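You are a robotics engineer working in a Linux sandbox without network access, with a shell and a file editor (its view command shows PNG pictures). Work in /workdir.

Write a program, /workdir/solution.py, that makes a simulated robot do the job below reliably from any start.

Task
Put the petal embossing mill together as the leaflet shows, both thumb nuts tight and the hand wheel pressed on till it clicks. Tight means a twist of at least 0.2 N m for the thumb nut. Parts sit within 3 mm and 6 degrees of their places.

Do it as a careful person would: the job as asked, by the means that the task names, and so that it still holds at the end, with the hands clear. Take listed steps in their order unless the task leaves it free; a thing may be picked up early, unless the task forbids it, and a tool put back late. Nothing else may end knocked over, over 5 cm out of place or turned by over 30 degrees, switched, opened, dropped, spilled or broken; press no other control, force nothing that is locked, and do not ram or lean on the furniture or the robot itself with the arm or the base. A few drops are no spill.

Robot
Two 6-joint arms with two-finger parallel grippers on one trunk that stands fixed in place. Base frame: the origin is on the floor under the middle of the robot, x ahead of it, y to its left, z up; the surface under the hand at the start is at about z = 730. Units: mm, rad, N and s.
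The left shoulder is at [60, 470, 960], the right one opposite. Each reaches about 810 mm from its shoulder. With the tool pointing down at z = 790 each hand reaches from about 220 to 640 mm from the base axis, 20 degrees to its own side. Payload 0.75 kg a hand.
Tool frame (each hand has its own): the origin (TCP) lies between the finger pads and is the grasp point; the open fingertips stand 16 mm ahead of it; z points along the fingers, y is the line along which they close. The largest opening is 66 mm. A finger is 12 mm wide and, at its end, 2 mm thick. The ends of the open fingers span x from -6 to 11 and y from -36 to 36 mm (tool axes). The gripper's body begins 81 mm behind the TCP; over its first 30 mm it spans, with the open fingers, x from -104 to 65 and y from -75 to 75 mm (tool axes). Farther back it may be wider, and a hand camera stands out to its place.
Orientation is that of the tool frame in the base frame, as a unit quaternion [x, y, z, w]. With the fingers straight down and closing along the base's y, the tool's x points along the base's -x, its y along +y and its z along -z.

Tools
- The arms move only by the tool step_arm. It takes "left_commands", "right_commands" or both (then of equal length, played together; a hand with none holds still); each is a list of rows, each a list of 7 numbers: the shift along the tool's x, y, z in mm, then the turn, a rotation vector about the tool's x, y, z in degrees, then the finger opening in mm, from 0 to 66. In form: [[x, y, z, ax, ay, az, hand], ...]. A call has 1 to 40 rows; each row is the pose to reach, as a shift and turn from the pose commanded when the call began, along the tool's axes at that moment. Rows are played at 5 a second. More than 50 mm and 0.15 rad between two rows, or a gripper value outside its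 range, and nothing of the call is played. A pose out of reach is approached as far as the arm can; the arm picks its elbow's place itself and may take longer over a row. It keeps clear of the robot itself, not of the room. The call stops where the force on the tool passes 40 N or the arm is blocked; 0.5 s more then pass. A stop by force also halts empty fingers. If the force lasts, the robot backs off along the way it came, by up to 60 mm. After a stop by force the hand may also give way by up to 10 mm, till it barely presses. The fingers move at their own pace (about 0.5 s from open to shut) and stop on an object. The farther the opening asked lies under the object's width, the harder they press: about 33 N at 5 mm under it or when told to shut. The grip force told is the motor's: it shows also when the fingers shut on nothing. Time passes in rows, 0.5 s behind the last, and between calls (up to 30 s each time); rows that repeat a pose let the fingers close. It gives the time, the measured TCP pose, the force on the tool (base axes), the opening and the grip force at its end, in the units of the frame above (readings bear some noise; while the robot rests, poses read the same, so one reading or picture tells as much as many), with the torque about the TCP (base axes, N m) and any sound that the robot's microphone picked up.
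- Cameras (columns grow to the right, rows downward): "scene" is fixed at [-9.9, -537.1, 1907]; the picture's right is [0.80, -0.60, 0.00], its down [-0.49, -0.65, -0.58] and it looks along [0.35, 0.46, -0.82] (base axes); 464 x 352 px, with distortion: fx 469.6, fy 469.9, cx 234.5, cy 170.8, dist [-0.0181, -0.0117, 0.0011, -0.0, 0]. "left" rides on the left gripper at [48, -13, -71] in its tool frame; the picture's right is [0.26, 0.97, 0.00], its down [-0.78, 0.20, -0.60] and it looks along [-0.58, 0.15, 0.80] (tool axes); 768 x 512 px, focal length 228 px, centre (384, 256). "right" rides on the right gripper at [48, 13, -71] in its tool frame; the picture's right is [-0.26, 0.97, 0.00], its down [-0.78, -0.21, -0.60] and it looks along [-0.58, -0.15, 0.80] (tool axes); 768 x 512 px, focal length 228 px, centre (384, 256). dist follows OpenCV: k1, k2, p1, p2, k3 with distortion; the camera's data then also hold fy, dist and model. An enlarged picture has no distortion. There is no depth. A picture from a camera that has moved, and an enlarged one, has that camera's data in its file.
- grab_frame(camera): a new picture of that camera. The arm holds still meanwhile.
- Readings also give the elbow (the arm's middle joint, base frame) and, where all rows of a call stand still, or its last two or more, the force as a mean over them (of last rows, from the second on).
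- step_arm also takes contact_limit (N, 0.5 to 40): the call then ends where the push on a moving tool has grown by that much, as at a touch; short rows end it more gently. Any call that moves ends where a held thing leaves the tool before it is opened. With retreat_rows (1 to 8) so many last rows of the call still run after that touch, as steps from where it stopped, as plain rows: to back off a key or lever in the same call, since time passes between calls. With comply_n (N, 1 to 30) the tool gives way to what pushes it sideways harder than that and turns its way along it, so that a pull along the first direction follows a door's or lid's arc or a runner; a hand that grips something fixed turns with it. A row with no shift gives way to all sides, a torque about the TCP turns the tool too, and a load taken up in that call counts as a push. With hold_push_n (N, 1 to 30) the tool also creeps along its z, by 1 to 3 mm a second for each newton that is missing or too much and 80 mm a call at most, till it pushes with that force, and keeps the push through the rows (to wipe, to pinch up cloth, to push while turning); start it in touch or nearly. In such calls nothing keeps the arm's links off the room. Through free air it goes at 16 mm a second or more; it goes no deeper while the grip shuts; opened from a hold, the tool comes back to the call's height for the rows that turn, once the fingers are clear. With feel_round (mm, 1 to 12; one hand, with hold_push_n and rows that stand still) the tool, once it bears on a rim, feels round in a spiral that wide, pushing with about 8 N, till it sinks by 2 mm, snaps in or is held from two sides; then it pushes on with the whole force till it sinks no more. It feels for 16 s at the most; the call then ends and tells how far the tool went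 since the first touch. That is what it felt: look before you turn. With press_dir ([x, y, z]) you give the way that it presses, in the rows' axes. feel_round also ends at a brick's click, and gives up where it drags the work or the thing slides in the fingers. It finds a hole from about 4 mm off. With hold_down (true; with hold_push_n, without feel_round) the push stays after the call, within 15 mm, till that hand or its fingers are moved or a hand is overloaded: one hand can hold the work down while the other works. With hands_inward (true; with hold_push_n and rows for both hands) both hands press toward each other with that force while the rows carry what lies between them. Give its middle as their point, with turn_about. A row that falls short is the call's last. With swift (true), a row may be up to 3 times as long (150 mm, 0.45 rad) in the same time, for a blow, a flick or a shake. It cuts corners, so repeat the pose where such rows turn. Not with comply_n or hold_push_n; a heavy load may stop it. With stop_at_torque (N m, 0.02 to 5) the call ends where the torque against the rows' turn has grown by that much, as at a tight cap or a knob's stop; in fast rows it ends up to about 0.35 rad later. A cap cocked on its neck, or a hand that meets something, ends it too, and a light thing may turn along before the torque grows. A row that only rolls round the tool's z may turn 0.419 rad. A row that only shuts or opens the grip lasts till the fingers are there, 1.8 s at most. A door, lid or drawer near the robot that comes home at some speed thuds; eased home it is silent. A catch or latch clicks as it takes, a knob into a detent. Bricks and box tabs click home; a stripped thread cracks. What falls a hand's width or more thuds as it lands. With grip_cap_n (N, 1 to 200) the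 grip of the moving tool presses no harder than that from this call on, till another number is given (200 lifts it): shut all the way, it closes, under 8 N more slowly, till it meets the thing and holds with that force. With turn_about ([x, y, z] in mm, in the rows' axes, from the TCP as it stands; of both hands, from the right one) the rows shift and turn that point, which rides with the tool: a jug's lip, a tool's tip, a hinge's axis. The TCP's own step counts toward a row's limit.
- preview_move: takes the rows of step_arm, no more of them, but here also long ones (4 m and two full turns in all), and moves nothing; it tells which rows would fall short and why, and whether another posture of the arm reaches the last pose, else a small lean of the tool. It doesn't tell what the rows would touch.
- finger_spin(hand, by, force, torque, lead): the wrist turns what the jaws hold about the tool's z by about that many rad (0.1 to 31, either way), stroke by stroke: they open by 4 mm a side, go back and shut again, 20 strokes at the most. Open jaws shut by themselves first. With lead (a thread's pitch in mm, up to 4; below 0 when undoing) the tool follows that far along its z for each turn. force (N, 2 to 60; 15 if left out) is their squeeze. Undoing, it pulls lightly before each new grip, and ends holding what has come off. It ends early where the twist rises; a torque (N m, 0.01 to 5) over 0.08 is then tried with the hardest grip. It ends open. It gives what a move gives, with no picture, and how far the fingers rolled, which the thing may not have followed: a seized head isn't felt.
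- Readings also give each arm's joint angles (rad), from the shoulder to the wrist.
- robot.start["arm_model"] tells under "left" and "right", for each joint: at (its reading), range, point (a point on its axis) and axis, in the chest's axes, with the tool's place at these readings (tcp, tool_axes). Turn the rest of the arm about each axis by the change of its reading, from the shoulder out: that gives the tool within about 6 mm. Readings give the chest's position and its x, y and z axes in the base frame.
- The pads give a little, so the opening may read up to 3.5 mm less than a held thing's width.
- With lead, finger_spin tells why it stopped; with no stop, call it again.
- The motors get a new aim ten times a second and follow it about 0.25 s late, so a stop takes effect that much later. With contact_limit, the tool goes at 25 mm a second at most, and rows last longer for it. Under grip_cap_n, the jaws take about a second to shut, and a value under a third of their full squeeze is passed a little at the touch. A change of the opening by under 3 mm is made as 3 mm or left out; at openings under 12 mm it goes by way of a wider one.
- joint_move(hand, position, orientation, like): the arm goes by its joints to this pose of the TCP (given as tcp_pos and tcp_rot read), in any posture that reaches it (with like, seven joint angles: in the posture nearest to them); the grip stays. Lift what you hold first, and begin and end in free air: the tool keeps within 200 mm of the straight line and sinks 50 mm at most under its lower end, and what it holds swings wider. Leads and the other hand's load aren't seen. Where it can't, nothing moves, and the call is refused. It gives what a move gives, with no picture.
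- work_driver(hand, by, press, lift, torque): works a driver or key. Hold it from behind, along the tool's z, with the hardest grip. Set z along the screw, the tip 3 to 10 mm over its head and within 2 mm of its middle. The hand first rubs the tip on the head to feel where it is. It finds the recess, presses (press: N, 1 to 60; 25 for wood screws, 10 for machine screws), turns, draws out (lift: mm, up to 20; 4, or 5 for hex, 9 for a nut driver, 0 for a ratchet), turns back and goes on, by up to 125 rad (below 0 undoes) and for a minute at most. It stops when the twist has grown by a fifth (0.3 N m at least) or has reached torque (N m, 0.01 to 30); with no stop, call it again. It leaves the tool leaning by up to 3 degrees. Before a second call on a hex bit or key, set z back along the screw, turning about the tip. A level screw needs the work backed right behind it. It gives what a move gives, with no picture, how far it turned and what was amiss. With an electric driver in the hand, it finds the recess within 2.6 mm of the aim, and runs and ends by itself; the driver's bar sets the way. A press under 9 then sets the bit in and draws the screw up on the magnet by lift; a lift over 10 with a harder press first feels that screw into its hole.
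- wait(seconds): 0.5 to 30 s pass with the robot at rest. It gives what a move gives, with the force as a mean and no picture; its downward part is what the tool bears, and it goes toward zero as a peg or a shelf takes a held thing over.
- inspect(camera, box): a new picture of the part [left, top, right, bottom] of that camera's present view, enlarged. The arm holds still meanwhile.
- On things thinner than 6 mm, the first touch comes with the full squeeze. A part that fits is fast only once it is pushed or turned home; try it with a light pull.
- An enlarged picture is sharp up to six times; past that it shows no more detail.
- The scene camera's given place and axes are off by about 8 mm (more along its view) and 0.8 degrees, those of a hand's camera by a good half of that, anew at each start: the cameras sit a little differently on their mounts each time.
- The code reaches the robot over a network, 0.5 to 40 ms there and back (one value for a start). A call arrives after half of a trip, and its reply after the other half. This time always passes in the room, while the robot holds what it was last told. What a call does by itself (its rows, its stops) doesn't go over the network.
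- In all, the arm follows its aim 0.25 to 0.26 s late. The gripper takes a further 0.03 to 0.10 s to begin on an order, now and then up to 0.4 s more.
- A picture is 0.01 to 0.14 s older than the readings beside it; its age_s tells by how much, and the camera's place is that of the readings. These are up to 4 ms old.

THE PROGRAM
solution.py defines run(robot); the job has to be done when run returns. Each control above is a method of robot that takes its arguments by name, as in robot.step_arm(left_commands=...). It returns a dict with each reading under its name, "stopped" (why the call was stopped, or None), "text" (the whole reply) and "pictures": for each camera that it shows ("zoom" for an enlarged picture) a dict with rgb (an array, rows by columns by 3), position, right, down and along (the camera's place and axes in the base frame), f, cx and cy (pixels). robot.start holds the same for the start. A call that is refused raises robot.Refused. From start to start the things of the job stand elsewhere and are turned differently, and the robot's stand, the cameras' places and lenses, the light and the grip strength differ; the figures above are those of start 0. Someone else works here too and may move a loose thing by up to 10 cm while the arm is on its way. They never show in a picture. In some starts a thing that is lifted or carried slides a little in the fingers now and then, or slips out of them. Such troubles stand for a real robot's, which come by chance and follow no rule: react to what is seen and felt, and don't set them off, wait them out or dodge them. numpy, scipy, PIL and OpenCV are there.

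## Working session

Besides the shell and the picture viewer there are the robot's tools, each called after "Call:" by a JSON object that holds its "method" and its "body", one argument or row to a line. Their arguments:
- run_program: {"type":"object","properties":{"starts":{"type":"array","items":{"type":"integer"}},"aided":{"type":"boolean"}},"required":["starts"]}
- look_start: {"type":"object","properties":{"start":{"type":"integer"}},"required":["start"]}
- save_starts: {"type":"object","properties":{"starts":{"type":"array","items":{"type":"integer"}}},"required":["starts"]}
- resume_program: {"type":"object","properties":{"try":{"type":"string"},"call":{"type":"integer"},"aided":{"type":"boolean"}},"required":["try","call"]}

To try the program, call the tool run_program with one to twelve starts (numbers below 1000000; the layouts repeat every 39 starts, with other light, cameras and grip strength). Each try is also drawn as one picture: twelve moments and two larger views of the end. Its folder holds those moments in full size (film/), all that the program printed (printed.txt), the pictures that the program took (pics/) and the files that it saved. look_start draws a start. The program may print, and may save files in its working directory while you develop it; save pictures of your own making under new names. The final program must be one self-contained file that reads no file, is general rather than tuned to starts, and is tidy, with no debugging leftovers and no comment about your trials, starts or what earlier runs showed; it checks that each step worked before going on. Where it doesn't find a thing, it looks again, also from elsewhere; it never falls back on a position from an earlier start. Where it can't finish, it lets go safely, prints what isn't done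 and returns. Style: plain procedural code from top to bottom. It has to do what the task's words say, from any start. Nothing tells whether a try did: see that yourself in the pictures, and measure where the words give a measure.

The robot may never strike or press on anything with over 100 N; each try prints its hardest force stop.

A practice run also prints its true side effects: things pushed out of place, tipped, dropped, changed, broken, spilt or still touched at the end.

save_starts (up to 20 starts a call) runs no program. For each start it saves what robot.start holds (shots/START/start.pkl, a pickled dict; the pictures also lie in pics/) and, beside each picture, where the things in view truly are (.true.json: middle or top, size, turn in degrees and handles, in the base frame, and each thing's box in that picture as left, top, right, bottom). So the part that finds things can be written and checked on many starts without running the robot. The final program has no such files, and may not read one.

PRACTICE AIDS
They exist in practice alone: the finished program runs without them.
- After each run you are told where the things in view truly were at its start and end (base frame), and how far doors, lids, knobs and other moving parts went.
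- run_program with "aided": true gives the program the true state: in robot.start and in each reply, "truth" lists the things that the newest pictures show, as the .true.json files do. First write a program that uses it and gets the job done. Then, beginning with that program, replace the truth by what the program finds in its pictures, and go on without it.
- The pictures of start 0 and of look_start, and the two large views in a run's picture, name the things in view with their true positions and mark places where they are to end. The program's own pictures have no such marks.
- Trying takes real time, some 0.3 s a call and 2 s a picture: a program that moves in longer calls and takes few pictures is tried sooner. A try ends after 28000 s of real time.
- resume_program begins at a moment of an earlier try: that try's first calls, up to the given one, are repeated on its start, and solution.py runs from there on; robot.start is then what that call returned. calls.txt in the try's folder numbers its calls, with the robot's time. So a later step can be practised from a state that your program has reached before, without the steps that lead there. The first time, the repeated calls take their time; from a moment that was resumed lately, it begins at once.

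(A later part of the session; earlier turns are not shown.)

```bash
cd /workdir && wc -l src/*.py && cat src/a_geom.py src/b_models.py
```

```text
   152 src/a_geom.py
   252 src/b_models.py
   184 src/c_vision.py
   289 src/d_motion.py
   401 src/e_world.py
   174 src/f_plan.py
   279 src/g_steps.py
    97 src/h_finish.py
    52 src/y_debug.py
    40 src/z_exp10.py
    26 src/z_exp11.py
    38 src/z_exp4.py
    41 src/z_exp5.py
    39 src/z_exp6.py
    65 src/z_exp7.py
    45 src/z_exp8.py
    26 src/z_exp9.py
    23 src/z_test1.py
    21 src/z_test2.py
  2244 total
"""Assembles the petal embossing mill with two arms, guided by the hand cameras.

Every part has an edge model that is fitted to the pictures. The frame serves as the
calibration target for the arms, a grasp search finds a way from where a part lies to
its seat, and the last millimetres are steered by seeing part and frame in one picture.
Mill coordinates: origin on the board under the rollers, x away from the feed socket,
y along the rollers away from the hand wheel. Units: mm, rad, N.
"""
from types import SimpleNamespace as Record

import cv2
import numpy as np
from scipy.spatial import ConvexHull
from scipy.spatial.transform import Rotation

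DEG = np.pi / 180
X, Y, Z = np.eye(3)


class Trouble(Exception):
    """A step did not go as planned."""


# ---------------------------------------------------------------- poses

def unit(v):
    return np.asarray(v, float) / np.linalg.norm(v, axis=-1, keepdims=True)


def turn(v):
    """Rotation matrices from rotation vectors."""
    v = np.asarray(v, float)
    return Rotation.from_rotvec(v.reshape(-1, 3)).as_matrix().reshape(v.shape + (3,))


def rotvec(R):
    return Rotation.from_matrix(R[..., :3, :3].reshape(-1, 3, 3)).as_rotvec().reshape(R.shape[:-2] + (3,))


def pose(R=np.eye(3), p=np.zeros(3)):
    T = np.zeros(np.broadcast_shapes(np.shape(R)[:-2], np.shape(p)[:-1]) + (4, 4))
    T[..., :3, :3], T[..., :3, 3], T[..., 3, 3] = R, p, 1
    return T


def shift(p):
    return pose(p=p)


def spin(v):
    return pose(turn(v))


def inv(T):
    R = T[..., :3, :3].swapaxes(-1, -2)
    return pose(R, -(R @ T[..., :3, 3:])[..., 0])


def carry(T, points):
    return np.asarray(points, float) @ T[..., :3, :3].swapaxes(-1, -2) + T[..., None, :3, 3]


def nudge(T, d, centre):
    """T turned by d[3:] about a centre and shifted by d[:3]."""
    R = turn(d[3:])
    return pose(R, centre - R @ centre + d[:3]) @ T


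def gap(A, B):
    """The shift and turn that lead from pose A to pose B, in the axes they are given in."""
    return np.r_[B[:3, 3] - A[:3, 3], rotvec(B[:3, :3] @ A[:3, :3].T)]


def between(A, B, s):
    d, s = gap(A, B), np.asarray(s, float)[..., None]
    return pose(turn(s * d[3:]) @ A[:3, :3], A[:3, 3] + s * d[:3])


def arc(T, centre, angle):
    """Poses that take T round an upright axis through centre, at most six degrees apart."""
    return shift(centre) @ spin(np.outer(np.linspace(0, angle, int(abs(angle) / (6 * DEG)) + 2), Z)) @ shift(-centre) @ T


def align(a, b):
    """The shortest turn from direction a to direction b."""
    c = np.cross(a, b)
    return turn(c / (np.linalg.norm(c) + 1e-12) * np.arctan2(np.linalg.norm(c), a @ b))


def pointing(yaw, tilt=0.0, roll=0.0):
    """Tool axes with the fingers down, leaning by tilt toward the compass direction yaw."""
    return turn(np.multiply.outer(yaw, Z)) @ turn(np.multiply.outer(np.pi - tilt, Y)) @ turn(np.multiply.outer(roll, Z))


# ---------------------------------------------------------------- arm kinematics

SIDE = {'left': 1, 'right': -1}
UPPER, FORE, HAND, KINK = 305.9, 300.0, 199.7, 0.1974
LIMIT_LOW = np.array([-3.03, -1.79, 0.3, -3.03, 0.04, -3.04])
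LIMIT_HIGH = np.array([3.03, 1.215, 3.08, 3.03, 2.18, 3.04])
JOINT_LOW = LIMIT_LOW + [0.1, 0.1, 0.22, 0.1, 0.15, 0.1]
JOINT_HIGH = LIMIT_HIGH - [0.1, 0.03, 0.1, 0.1, 0.08, 0.1]
CAMERA_MOUNT = {'left': pose(turn(np.array([-31.16, -23.98, 72.4]) * DEG), [48.0, -12.6, -70.8]),
                'right': pose(turn(np.array([-25.69, -33.39, 100.79]) * DEG), [48.0, 12.9, -70.6])}


def shoulder(h):
    return np.array([60.0, 470.0 * SIDE[h], 960.0])


def links(h, q):
    """Joint axes, elbow, wrist and tool pose for joint angles q."""
    s, q = SIDE[h], np.moveaxis(np.asarray(q, float), -1, 0)[..., None]
    waist = turn(-s * q[0] * Z)
    upper = waist @ turn((q[1] + KINK) * Y)
    fore = upper @ turn((q[2] - KINK) * Y) @ turn(-s * q[3] * Z)
    tool = fore @ turn(q[4] * Y) @ turn(-s * q[5] * Z)
    elbow = shoulder(h) + UPPER * upper[..., 2]
    wrist = elbow + FORE * fore[..., 2]
    axes = np.stack([-s * waist[..., 2], waist[..., 1], waist[..., 1], -s * fore[..., 2], fore[..., 1], -s * tool[..., 2]], -2)
    return axes, elbow, wrist, pose(tool, wrist + HAND * tool[..., 2])


def forward(h, q):
    return links(h, q)[3]


def lever_arms(h, q):
    """How the tool's position changes with each joint."""
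    axes, elbow, wrist, T = links(h, q)
    return np.cross(axes, T[:3, 3] - np.array([shoulder(h), shoulder(h), elbow, elbow, wrist, wrist])).T


def backward(h, T):
    """Joint angles for tool poses; out of reach, the elbow comes out straight."""
    s = SIDE[h]
    w = T[..., :3, 3] - HAND * T[..., :3, 2] - shoulder(h)
    bend = np.arccos(np.clip(((w * w).sum(-1) - UPPER ** 2 - FORE ** 2) / (2 * UPPER * FORE), -1, 1))
    azimuth = np.arctan2(w[..., 1], w[..., 0])
    lean = np.arctan2(np.hypot(w[..., 0], w[..., 1]), w[..., 2]) - np.arctan2(FORE * np.sin(bend), UPPER + FORE * np.cos(bend))
    M = turn(np.multiply.outer(-lean - bend, Y)) @ turn(np.multiply.outer(-azimuth, Z)) @ T[..., :3, :3]
    return np.stack([-s * azimuth, lean - KINK, bend + KINK, -s * np.arctan2(M[..., 1, 2], M[..., 0, 2]),
                     np.arccos(np.clip(M[..., 2, 2], -1, 1)), -s * np.arctan2(M[..., 2, 1], -M[..., 2, 0])], -1)


def weight_torques(h, q, load=0.0):
    """Torques (N m) that the arm's weight and a load (kg) put on the joints."""
    axes, elbow, wrist, T = links(h, q)
    base = shoulder(h) + 0 * elbow
    pivots = np.stack([base, base, elbow, elbow, wrist, wrist], -2)
    masses = [(0.8, (base + elbow) / 2, 2), (0.9, (elbow + wrist) / 2, 3), (1.0, wrist + 80 * T[..., :3, 2], 6), (load, T[..., :3, 3], 6)]
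    return sum(-0.00981 * m * np.cross(axes, at[..., None, :] - pivots)[..., 2] * (np.arange(6) < n) for m, at, n in masses)


# ---------------------------------------------------------------- shapes, built from convex pieces

def box(x0, x1, y0, y1, z0, z1):
    return np.array([[x, y, z] for x in (x0, x1) for y in (y0, y1) for z in (z0, z1)], float)


def ring(r, z, n=32, x=0.0, y=0.0):
    a = np.arange(n) * 2 * np.pi / n
    return np.c_[x + r * np.cos(a), y + r * np.sin(a), np.full(n, float(z))]


def lathe(profile, n=32, x=0.0, y=0.0):
    return np.vstack([ring(r, z, n, x, y) for r, z in profile])


def prism(outline, axis, a, b):
    return np.vstack([np.insert(np.array(outline, float), axis, v, axis=1) for v in (a, b)])


def along_y(points):
    return points[:, [0, 2, 1]]


def distance(model, points):
    """How far points lie outside a shape; below zero inside it."""
    return np.maximum.reduceat(points @ model.planes[:, :3].T + model.planes[:, 3], model.first, axis=1).min(1)


def solid(pieces):
    planes = [np.unique(ConvexHull(P).equations.round(5), axis=0) for P in pieces]
    corners = np.vstack(pieces)
    low, high = corners.min(0), corners.max(0)
    return Record(pieces=pieces, planes=np.vstack(planes), first=np.cumsum([0] + [len(p) for p in planes[:-1]]),
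                  corners=corners, low=low, high=high, centre=(low + high) / 2,
                  radius=np.linalg.norm(corners - (low + high) / 2, axis=1).max())


def shape(pieces, holes=(), step=1.5):
    """A solid with samples along its edges. Shallow edges count only where they form the outline."""
    model, rows = solid(pieces), []
    for P in pieces:
        hull = ConvexHull(P)
        for i, neighbours in enumerate(hull.neighbors):
            for corner, j in enumerate(neighbours):
                n1, n2 = hull.equations[i, :3], hull.equations[j, :3]
                a, b = P[np.delete(hull.simplices[i], corner)]
                length = np.linalg.norm(b - a)
                if j > i and n1 @ n2 < 0.9999 and length > 0.3:
                    n = max(1, round(length / step))
                    rest = np.r_[(b - a) / length, n1, n2, n1 @ n2 > np.cos(20 * DEG), length / n]
                    rows.append(np.c_[a + np.outer((np.arange(n) + 0.5) / n, b - a), np.tile(rest, (n, 1))])
    E = np.vstack(rows)
    u, v = E[:, 6:9], np.cross(E[:, 3:6], E[:, 6:9])
    inside = sum(distance(model, E[:, :3] + 0.12 * (np.cos(a) * u + np.sin(a) * v)) < 0
                 for a in (np.arange(24) + 0.5) * np.pi / 12)
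    E = E[(inside < 23) & ((inside != 12) | (E[:, 12] > 0))]
    for rim, normal in holes:
        chord = rim - np.roll(rim, 1, 0)
        rest = np.tile(np.r_[normal, normal, 0], (len(rim), 1))
        E = np.vstack([E, np.c_[rim - chord / 2, unit(chord), rest, np.linalg.norm(chord, axis=1)]])
    model.at, model.tangent, model.n1, model.n2 = E[:, :3], E[:, 3:6], E[:, 6:9], E[:, 9:12]
    model.shallow, model.length = E[:, 12] > 0, E[:, 13]
    model.skin = model.at[np.unique(np.round(model.at / 6), axis=0, return_index=True)[1]]
    return model


CHEEK_Y, STUD_X, CHEEK_TOP, BRIDGE_TOP, THREAD_TOP, STUD_TOP = 62.1, 19.0, 116.1, 124.1, 130.0, 135.0


def frame_shape():
    arc = np.arange(0, 91, 15) * DEG
    corner = np.array([[np.cos(u) * np.cos(v), np.sin(u) * np.cos(v), np.sin(v)] for u in arc[::6] for v in arc])
    pieces = [np.vstack([[-14, 0, 7.85] + s * ([61.4, 73.4, 5.25] + 2.6 * corner) for s in box(-1, 1, -1, 1, -1, 1)])]
    for s in (1, -1):
        y0, y1 = s * (CHEEK_Y - 6), s * (CHEEK_Y + 6)
        pieces.append(box(-28, 28, y0, y1, 15.7, 52.9))
        for u in (1, -1):
            pieces.append(box(u * 5.4, u * 28, y0, y1, 52.9, 64.4))
            pieces.append(np.vstack([box(u * 10.05, u * 28, y0, y1, 64.4, 113),
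                                     box(u * 12, u * 28, y0 + s * 1.45, y1 - s * 1.45, CHEEK_TOP, CHEEK_TOP)]))
        pieces.append(lathe([(2.9, CHEEK_TOP), (2.9, STUD_TOP - 0.8), (2.1, STUD_TOP)], 24, s * STUD_X, s * CHEEK_Y))
        wall = np.array([[0, 15.7], [0, 59.9], [-0.2, 59.9], [-4.06, 57.7], [-4.06, 15.7]])
        pieces.append(prism((wall + [8.35, 0]) * [s, 1] - [56.2, 0], 1, -14.45, 14.45))
        pieces.append(prism((wall + [14.45, 0]) * [s, 1], 0, -64.55, -47.85))
    return shape(pieces, step=2)


def block_shape(height, notch=None):
    pieces = [prism([[s * 9.55, 0], [s * 9.55, height], [s * 6.4, height], [s * 6.4, 2.5], [s * 7.9, 0]], 0, u * 9.7, u * 14.1)
              for s in (1, -1) for u in (1, -1)]
    pieces.append(box(-9.7, 9.7, -9.55, 9.55, 0, notch or height))
    if notch:
        pieces += [prism([[u * 9.7, notch], [u * 5.38, notch], [u * 5.38, height - 2], [u * 6.9, height], [u * 9.7, height]],
                         1, -9.55, 9.55) for u in (1, -1)]
    return shape(pieces, step=1)


def roller_shape(radius, bevel, collar, long_end=None):
    pieces = [lathe([(radius - bevel, -35), (radius, -35 + bevel), (radius, 35 - bevel), (radius - bevel, 35)], 36)]
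    for s, end in ((1, 73), (-1, long_end or 73)):
        pieces.append(lathe([(8, s * 35), (8, s * (collar - 0.5)), (7.5, s * collar)], 24))
        pieces.append(lathe([(5, s * collar), (5, s * (end - 1)), (4, s * end)], 24))
    if long_end:
        pieces.append(lathe([(7, -74), (7, -77)], 24))
    return shape([along_y(P) for P in pieces], step=2)


def nut_shape():
    return shape([lathe([(12.8, 5), (13.27, 5.45), (13.27, 14.55), (12.8, 15)]), lathe([(7, 0), (7, 5)])],
                 [(ring(3.33, 15, 24), Z), (ring(3.33, 0, 24), -Z)], step=1)


def wheel_shape():
    return shape([along_y(lathe([(24.6, -31.3), (27.6, -28.8), (27.6, -17.9), (25.6, -15.9)], 48)),
                  along_y(lathe([(11, -15.9), (11, -0.8), (10.2, 0)]))], [(along_y(ring(6.8, 0, 24)), Y)])


def feed_shape():
    return shape([box(-25, 25, -29, 29, 30.7, 34.9), box(-4.15, 4.15, -10, 10, 0, 30.7)]
                 + [box(-25, 25, s * 26.75, s * 29, 34.9, 44) for s in (1, -1)])


def bridge_shape():
    return shape([box(-28, 28, -76, 76, 0, 8)],
                 [(ring(4, z, 24, s * STUD_X, s * CHEEK_Y), n) for s in (1, -1) for z, n in ((8, Z), (0, -Z))], step=2)


# ---------------------------------------------------------------- the gripper, in tool axes

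PAD = np.array([3.5, 0, 9.0])
FINGER = [np.array([[-0.7, 0, 14.1], [9.3, 0, 14.4], [-0.7, 1.6, 14.1], [9.3, 1.6, 14.4],
                    [-20, 5.4, -40], [19.9, 5.4, -40], [-20, 25.8, -40], [19.9, 25.8, -40]]),
          box(-21, 31, 5.4, 27, -81, -40)]
BODY = [box(-22, 32, -75, 75, -112, -81), box(36, 67, -30, 30, -92, -62), box(-108, -58, -24, 24, -135, -94),
        box(-60, 36, -30, 30, -200, -108)]


def finger_shape(opening, pieces=1):
    return shape([(P + [0, opening / 2 - 0.1, 0]) * [1, s, 1] for s in (1, -1) for P in FINGER[:pieces]], step=1.2)


def gripper(opening, body_pieces):
    return solid([(P + [0, opening / 2, 0]) * [1, s, 1] for s in (1, -1) for P in FINGER] + BODY[:body_pieces])


def surface(corners, step):
    """Points spread over a piece whose eight corners are given as two rectangles."""
    counts = [int(np.ceil(np.abs(corners[k::2 * k] - corners[::2 * k]).max() / step)) + 1 for k in (4, 2, 1)]
    grid = np.stack(np.meshgrid(*[np.linspace(0, 1, n) for n in counts]), -1).reshape(-1, 3)
    grid = grid[((grid == 0) | (grid == 1)).any(1)]
    weights = np.prod([np.where(box(0, 1, 0, 1, 0, 1)[:, k], grid[:, k:k + 1], 1 - grid[:, k:k + 1]) for k in range(3)], 0)
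    return weights @ corners


def finger_slice(z0, z1):
    ends = [FINGER[0][:4] + (FINGER[0][4:] - FINGER[0][:4]) * (14.2 - z) / 54.2 for z in (z0, z1)]
    return np.vstack(ends)


FINGER_SKIN = np.vstack([surface(finger_slice(15.5, -8), 4), surface(finger_slice(-13, -40), 9), surface(FINGER[1], 14)])
BODY_SKIN = np.vstack([surface(P, 21) for P in BODY])


def hand_skin(opening):
    """Points on the hand, and the room that each of them should have to spare."""
    finger = FINGER_SKIN + [0, opening / 2, 0]
    points = np.vstack([finger, finger * [1, -1, 1], BODY_SKIN])
    return points, np.interp(points[:, 2], [-85, -40, 0], [7, 2.5, 0])


# ---------------------------------------------------------------- the parts

def turns_about(axis, n):
    return spin(np.outer(np.arange(n) * 2 * np.pi / n, axis))


def grasps(model, pinches):
    """Tool poses in the part's axes for pinches (point, closing axis, width, cost), from all sides."""
    poses, widths, costs = [], [], []
    for point, axis, width, cost in pinches:
        for way in (axis, -axis):
            across = np.roll(axis, 1)
            G = pose(np.c_[np.cross(way, across), way, across], point) @ turns_about(Y, 48) @ shift(-PAD)
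            points, spare = hand_skin(width + 5)
            room = (distance(model, carry(G, points).reshape(-1, 3)).reshape(len(G), -1) - spare).min(1)
            G = G[room > 1]
            poses.append(G)
            widths += [width] * len(G)
            costs += [cost] * len(G)
    return np.concatenate(poses), np.array(widths), np.array(costs, float)


def resting(model, downs):
    """Poses in which the part lies on the plane z = 0, one for each face nearest to the given directions."""
    faces = ConvexHull(model.corners).equations
    chosen = [faces[np.argmax(faces[:, :3] @ unit(d))] for d in downs]
    poses = [pose(align(f[:3] + 1e-7 * X, -Z), [0, 0, -f[3]]) for f in chosen]
    return np.array([shift(-carry(T, [model.centre])[0] * [1, 1, 0]) @ T for T in poses])


def kind(name, model, colours, same, downs, pinches, entry, gate, axis=0 * X, steady=1, way=-Z, lifted=0.0, mass=0.03,
         twin=None, crisp=1.0, snap=0.0):
    """What is known of a part: its looks, the turns that leave it the same, how it lies and how it is held.

    It goes into its seat along way: entry mm before the seat it is still clear of the mill, and from gate mm
    on it must be in line. A round part has an axis. So many of its rests are steady enough to lay it down in.
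    On its holder it lies lifted mm high. Turned end over end about the point twin, it looks almost the same.
    crisp tells how well its edges show. Its last snap mm go only under a firm push.
    """
    G, widths, costs = grasps(model, pinches)
    return Record(name=name, model=model, colours=colours, same=same, rests=resting(model, downs), grasps=G, widths=widths,
                  costs=costs, entry=entry, gate=gate, axis=axis, steady=steady, way=way, lifted=lifted, mass=mass, crisp=crisp,
                  snap=snap, twins=[] if twin is None else [nudge(np.eye(4), np.r_[0, 0, 0, np.pi * X], np.array(twin))])


def part_kinds():
    half = turns_about(Z, 2)
    round_y = turns_about(Y, 24)
    roller_pinches = [([0, y, 0], X, 33.2, abs(y) / 12) for y in (0, -12, 12)]
    sides = [-Z, Y, X, Z]
    kinds = [
        kind('rubber roller', roller_shape(16.7, 1, 55, 92), ('dark', 'pale'), round_y, [-Z], roller_pinches, 66, 17, Y,
             lifted=7, mass=0.15, twin=[0, 0, 0]),
        kind('bearing block', block_shape(33, 22.4), ('pale',), half, sides,
             [([0, 0, 16], Y, 19.1, 0), ([0, 0, 17], X, 28.2, 0.6), ([0, 0, 25], X, 28.2, 0.7), ([0, 7, 16.5], Z, 33, 1.5),
              ([0, -7, 16.5], Z, 33, 1.5)], 50, 53, steady=3, twin=[0, 0, 16.5]),
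        kind('brass roller', roller_shape(16.4, 0.3, 51.7), ('gold', 'pale'), np.concatenate([round_y, half[1] @ round_y]),
             [-Z], roller_pinches, 30, 15, Y, lifted=7, mass=0.3),
        kind('pressure block', block_shape(16), ('red',), half, sides,
             [([0, 0, 11.5], Y, 19.1, 0), ([0, 0, 10], X, 28.2, 0.6), ([0, 0, 8], Y, 19.1, 0.8), ([0, 0, 8], Z, 16, 1)],
             17, 20, steady=3, twin=[0, 0, 8]),
        kind('bridge plate', bridge_shape(), ('pale',), half, [-Z],
             [([0, y, 4.5], X, 56, abs(y) / 15) for y in (0, -15, 15)] + [([0, 0, 7.5], X, 56, 2)], 19, 23, lifted=10, mass=0.15),
        kind('thumb nut', nut_shape(), ('gold',), turns_about(Z, 24), [-Z, Z, X], [([0, 0, 10.5], Y, 26.4, 0)], 6, 9, Z,
             steady=3, mass=0.05, crisp=0.8),
        kind('hand wheel', wheel_shape(), ('dark',), round_y, [-Y, -Z, Y - 0.9 * Z],
             [([0, -23.6, 0], X, 54.4, 0)], 17, 20, Y, way=Y, lifted=7, mass=0.08, crisp=0.78, snap=2.0),
        kind('feed table', feed_shape(), ('pale',), half, [-Z, X - 0.7 * Z, Y - 0.7 * Z, Z],
             [([x, 0, 37.5], Y, 58, abs(x) / 20) for x in (0, -10)] + [([0, 0, 34.5], X, 50, 0.8)], 20, 24, mass=0.08)]
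    return {k.name: k for k in kinds}


SEATS = [('rubber roller', [0, 0, 57.9]),
         ('bearing block', [0, CHEEK_Y, 66.4]), ('bearing block', [0, -CHEEK_Y, 66.4]),
         ('brass roller', [0, 0, 93.8]),
         ('pressure block', [0, CHEEK_Y, 99.4]), ('pressure block', [0, -CHEEK_Y, 99.4]),
         ('bridge plate', [0, 0, CHEEK_TOP]),
         ('thumb nut', [STUD_X, CHEEK_Y, THREAD_TOP]), ('thumb nut', [-STUD_X, -CHEEK_Y, THREAD_TOP]),
         ('hand wheel', [0, -76, 57.9]),
         ('feed table', [-56.2, 0, 40.0])]
```

```bash
cd /workdir && cat src/d_motion.py
```

```text
# ---------------------------------------------------------------- what the robot knows

W = Record()
TABLE_Z, BOARD_THICKNESS, WIDE_OPEN = 730.0, 9.0, 66.0
STAND = solid([box(-300, 182, -640, 640, 780, 836)] + [lathe([(85, 836), (70, 1000)], 8, 60, 470 * s) for s in (1, -1)])


def camera_pose(h, q, offsets):
    return forward(h, q + offsets[:6]) @ pose(turn(offsets[9:]), offsets[6:9]) @ W.arms[h].mount


def offsets_of(h, state=None):
    """The calibration of an arm: six joint offsets, then the shift and turn of its hand."""
    return (W.state if state is None else state)[:12] if h == 'left' else (W.state if state is None else state)[12:24]


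def frame_pose(state=None):
    state = W.state if state is None else state
    return pose(turn(state[27] * Z), state[24:27])


def tool_pose(h, q=None):
    offsets = offsets_of(h)
    return forward(h, (W.arms[h].q if q is None else q) + offsets[:6]) @ pose(turn(offsets[9:]), offsets[6:9])


def joints_for(h, T):
    offsets = offsets_of(h)
    return backward(h, T @ inv(pose(turn(offsets[9:]), offsets[6:9]))) - offsets[:6]


def in_reach(q):
    return ((q > JOINT_LOW) & (q < JOINT_HIGH)).all(-1)


def seated_shapes():
    return [(t.kind.model, frame_pose() @ t.seat) for t in W.things if t.seat is not None]


def loose_shapes(skip=None):
    return [(t.kind.model, t.T) for t in W.things if t.seat is None and t is not skip and not any(t is a.held for a in W.arms.values())]


def mill_shapes():
    return [(W.frame, frame_pose())] + seated_shapes() if W.frame_known else []


def obstacles(skip=None):
    return W.fixed + W.holders + mill_shapes() + loose_shapes(skip)


def clearance(points, spare, shapes, far=25.0):
    """For each row of points, the least room to the shapes, up to far."""
    room = np.full(len(points), far)
    spare = np.broadcast_to(spare, points.shape[1])
    row_low, row_high = points.min(1), points.max(1)
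    for model, T in shapes:
        corners = carry(T, box(*np.c_[model.low, model.high].ravel()))
        low, high = corners.min(0) - far, corners.max(0) + far
        rows = np.flatnonzero(((row_high > low) & (row_low < high)).all(1))
        r, c = np.nonzero(((points[rows] > low) & (points[rows] < high)).all(2))
        for k in range(0, len(r), 20000):
            i, j = rows[r[k:k + 20000]], c[k:k + 20000]
            np.minimum.at(room, i, distance(model, carry(inv(T), points[i, j])) - spare[j])
    return room


def hand_room(h, q, opening, shapes):
    """The room that hand and forearm have in the postures q. The thin studs are tested against the hand's body."""
    points, spare = hand_skin(opening)
    _, elbow, wrist, _ = links(h, q + offsets_of(h)[:6])
    T = tool_pose(h, q)
    forearm = wrist[:, None] + np.linspace(0, 0.5, 5)[:, None] * (elbow - wrist)[:, None] - 38 * Z
    room = clearance(np.concatenate([carry(T, points), forearm], 1), np.r_[spare, np.full(5, 15)], shapes)
    if any(model is W.frame for model, _ in shapes):
        studs = carry(inv(T) @ frame_pose(), np.array([[s * STUD_X, s * CHEEK_Y, STUD_TOP - 3] for s in (1, -1)]))
        room = np.minimum(room, distance(gripper(opening, 4), studs.reshape(-1, 3)).reshape(-1, 2).min(1) - 6)
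    return room


def free_room(h, q, opening, shapes):
    """The room that the hand has together with what it holds."""
    arm = W.arms[h]
    room = hand_room(h, q, opening, shapes)
    if arm.held:
        room = np.minimum(room, clearance(carry(tool_pose(h, q) @ arm.grip, arm.held.kind.model.skin), 0, shapes))
    return room


# ---------------------------------------------------------------- moving

DROOP = np.array([0, -0.17, -0.04, -1.0, -0.8, 0]) * DEG
FRICTION = np.array([0.11, 0.6, 0.31, 0.15, 0.07, 0.13]) * DEG
FRICTION_BY_LOAD = np.array([0, 0.066, 0, 0, 0, 0]) * DEG
RUN_UP = np.array([0.2, 0.7, 0.5, 0.3, 0.5, 0.3]) * DEG


def take_in(reply):
    """Note the readings of a reply. The coarse joint angles are sharpened by the tool's position."""
    for h, arm in W.arms.items():
        q = np.delete(reply[h + '_joint angles'], 2)
        J = lever_arms(h, q)
        arm.q = q + J.T @ np.linalg.solve(J @ J.T + 350 ** 2 * np.eye(3), reply[h + '_tcp_pos'] - forward(h, q)[:3, 3])
        arm.opening, arm.force, arm.torque = reply[h + '_opening'], np.array(reply[h + '_ft_force']), np.array(reply[h + '_wrist_torque'])
    W.heard += str(reply.get('heard') or '')
    W.reply = reply; hear(reply) #D
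    return reply


def lead(h, q, way):
    """How far the aim must lie from q for the soft joints to stop there when they come from the given sides."""
    arm = W.arms[h]
    torques = weight_torques(h, q, arm.held.kind.mass if arm.held else 0.0)
    return DROOP * torques + way * (FRICTION + FRICTION_BY_LOAD * np.abs(torques)) + np.where(way > 0, *arm.trim)


def command(h, aim):
    """Send the joints to an aim. This is the more exact way to move, and it leaves the aim known."""
    T = forward(h, aim)
    try:
        reply = W.robot.joint_move(hand=h, position=T[:3, 3].tolist(), like=np.insert(aim, 2, 0).tolist(),
                                   orientation=Rotation.from_matrix(T[:3, :3]).as_quat().tolist())
    except W.robot.Refused as refusal:
        raise Trouble(f'the {h} arm cannot move so: {refusal}')
    W.arms[h].aim = aim
    return take_in(reply)


def anchor(h):
    """Let the arm rest where it stands."""
    arm = W.arms[h]
    arm.goal = arm.q
    command(h, arm.q + (lead(h, arm.q, np.ones(6)) + lead(h, arm.q, -np.ones(6))) / 2)


def check_stop(h, reply):
    """Any stop is a trouble, but for one at a torque that was asked for. So is a part that has left the fingers."""
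    arm = W.arms[h]
    if reply['stopped']:
        log('stopped', reply['stopped'], arm.force, arm.torque, arm.q) #D
        anchor(h)
        if 'torque grew' not in reply['stopped']:
            raise Trouble(f'the {h} arm was stopped: {reply["stopped"]}')
    if arm.held and arm.opening < arm.width - 6:
        raise Trouble(f'the {arm.held.kind.name} has slipped')


def step(h, q, way, learn=0.0):
    """A short move to the posture q, each joint going the given way. The allowance learns this share of the miss."""
    arm = W.arms[h]
    arm.goal, arm.way = q, way
    check_stop(h, command(h, q + lead(h, q, way)))
    note_drive(h, learn) #D
    J = lever_arms(h, q) * FRICTION ** 0.5
    miss = 0.25 * (q - arm.q) + 0.75 * FRICTION ** 0.5 * (np.linalg.pinv(J) @ lever_arms(h, q) @ (q - arm.q))
    arm.trim = np.clip(arm.trim + learn * np.clip(miss, -0.6 * DEG, 0.6 * DEG) * np.array([way > 0, way < 0]), -0.9 * DEG, 0.9 * DEG)


def drive(h, path, **options):
    """Take the arm through the postures of path, one a row, making up for droop and friction."""
    arm = W.arms[h]
    aims, last, moved = [arm.aim], arm.q, np.zeros(6, bool)
    for q in path:
        going = np.abs(q - last) > 0.02 * DEG
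        arm.way, last, moved = np.where(going, np.sign(q - last), arm.way), np.where(going, q, last), moved | going
        aim = np.where(moved, last + lead(h, last, arm.way), arm.aim)
        row = gap(forward(h, aims[-1]), forward(h, aim))
        n = int(max(np.linalg.norm(row[:3]) / 46, np.linalg.norm(row[3:]) / 0.14)) + 1
        aims += list(np.linspace(aims[-1], aim, n + 1)[1:])
    for k in range(1, len(aims), 40):
        steps = inv(forward(h, arm.aim)) @ forward(h, np.array(aims[k:k + 40]))
        rows = np.c_[steps[:, :3, 3], rotvec(steps) / DEG, np.full(len(steps), arm.fingers)]
        try:
            reply = take_in(W.robot.step_arm(**{h + '_commands': rows.tolist()}, **options))
        except W.robot.Refused as refusal:
            raise Trouble(f'the {h} arm cannot move so: {refusal}')
        arm.aim, arm.goal = aims[k:k + 40][-1], last
        check_stop(h, reply)
        if reply['stopped']:
            break
    return reply


def path_length(h, q):
    T = forward(h, q)
    turns = np.linalg.norm(rotvec(inv(T[:-1]) @ T[1:]), axis=1)
    steps = np.max([np.linalg.norm(np.diff(T[:, :3, 3], axis=0), axis=1), 270 * turns, 200 * np.abs(np.diff(q, axis=0)).max(1)], 0)
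    return np.r_[0, np.cumsum(steps)]


def follow(h, q, speed, **options):
    """Go along a finely spaced path at up to speed mm a row, starting and ending gently."""
    s, marks = path_length(h, q), [0.0]
    while marks[-1] < s[-1]:
        marks.append(marks[-1] + min(speed, 1.2 + 1.5 * marks[-1], 8 + 0.8 * (s[-1] - marks[-1])))
    marks = s[-1] * (1 - np.array(marks[-2::-1] or [0]) / (marks[-1] + 1e-9))
    return drive(h, np.array([np.interp(marks, s, joint) for joint in q.T]).T, **options)


def line(h, A, B, n=15):
    """Postures along a straight line between two tool poses."""
    q = joints_for(h, between(A, B, np.linspace(0, 1, n)))
    if not ((q > LIMIT_LOW) & (q < LIMIT_HIGH))[1:].all() or np.abs(np.diff(q, axis=0)).max() > 0.5:
        raise Trouble(f'the {h} arm cannot reach there')
    return q


def glide(h, T, speed=12, **options):
    return follow(h, line(h, tool_pose(h), T), speed, **options)


def arrive(h, T, way, within):
    """Bring the tool to within so many mm of the line through T along way, with every joint ready to go on along it."""
    if np.linalg.norm(gap(tool_pose(h), T)[:3]) > 16:
        glide(h, shift(-6 * way) @ T)
    q, beyond = line(h, T, shift(8 * way) @ T, 2)
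    sides = np.where(beyond >= q, 1, -1)
    for attempt in range(6):
        run_up = q - sides * RUN_UP
        back = np.where(np.abs(run_up - W.arms[h].q) > 0.1 * DEG, np.sign(run_up - W.arms[h].q), -sides)
        step(h, run_up, back, 0.6 * (attempt > 0))
        step(h, q, sides, 0.6 if attempt > 1 else 0.9)
        miss = gap(tool_pose(h), T)
        log('   arrive', miss[:3], miss[3:] / DEG) #D
        if np.linalg.norm(np.cross(miss[:3], way)) < within * (1 + attempt / 7) and abs(miss[:3] @ way) < 1 + within:
            break


def advance(h, offset):
    """Go on from the last goal by a short offset, steering back to the line. Gives how far the tool then lags behind."""
    arm, along = W.arms[h], unit(offset)
    start = tool_pose(h, arm.goal)
    end, aside = shift(offset) @ start, np.cross(along, np.cross(gap(tool_pose(h), start)[:3], along))
    before, q = line(h, shift(-along) @ end, end, 2)
    way = np.where(np.abs(q - before) > 0.02 * DEG, np.sign(q - before), arm.way)
    steered = joints_for(h, shift(0.7 * np.clip(aside, -1.2, 1.2)) @ end)
    aim = arm.aim + steered - arm.goal + lead(h, q, way) - lead(h, arm.goal, arm.way)
    arm.goal, arm.way = q, way
    check_stop(h, command(h, aim))
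    note_drive(h, 0) #D
    log('   advance', offset, 'miss', gap(tool_pose(h), end)[:3], gap(tool_pose(h), end)[3:] / DEG, 'force', arm.force) #D
    return gap(tool_pose(h), end)[:3] @ along


def set_fingers(h, opening, **options):
    W.arms[h].fingers = float(np.clip(opening, 0, WIDE_OPEN))
    return drive(h, [W.arms[h].q] * 2, **options)


def route(h, goal):
    """A path to the posture goal that keeps clear of everything known, lifted no higher than need be."""
    start, opening = W.arms[h].q, max(W.arms[h].opening, W.arms[h].fingers)

    def lifted(q, height):
        raised = np.clip(joints_for(h, shift(height * Z) @ tool_pose(h, q)), JOINT_LOW, JOINT_HIGH)
        return raised if np.abs(raised - q).max() < 1.2 else q - [0, height / 500, 0, 0, 0, 0]

    heights = (0, 35, 80, 140, 220)
    ways = [[start, lifted(start, a), lifted((start + goal) / 2, m), lifted(goal, b), goal]
            for a in heights for b in heights for m in {(a + b) / 2, max(a, b) + 70}]
    paths = [np.vstack([np.linspace(p, q, int(np.abs(q - p).max() / 0.03) + 1, endpoint=False) for p, q in zip(w, w[1:])] + [goal])
             for w in ways]
    shapes = obstacles() + W.leaflet + W.unseen
    ends, best = free_room(h, np.array([start, goal]), opening, shapes), (-np.inf, None)
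    for path, s in sorted(((p, path_length(h, p)) for p in paths), key=lambda c: c[1][-1]):
        need = np.minimum(18, np.minimum(ends[0] + 0.15 * s, ends[1] + 0.15 * (s[-1] - s)) - 1.5)
        margin = (free_room(h, path, opening, shapes) - need).min()
        if margin > best[0]:
            best = margin, path
        if margin > 0:
            break
    if best[0] < -5:
        raise Trouble(f'the {h} arm has no free way')
    return best[1]


def home(h):
    return joints_for(h, pose(pointing(0.0, 0.2), [340, 445 * SIDE[h], 1010]))


def travel(h, goal, alone=True):
    """Take the arm to a posture. The other arm gets out of the way first, unless it has work there."""
    other = W.arms[h].other
    if alone and np.abs(W.arms[other].q - home(other)).max() > 0.2:
        follow(other, route(other, home(other)), 40)
    if np.abs(goal - W.arms[h].q).max() > 0.003:
        follow(h, route(h, goal), 30 if W.arms[h].held else 40)
```

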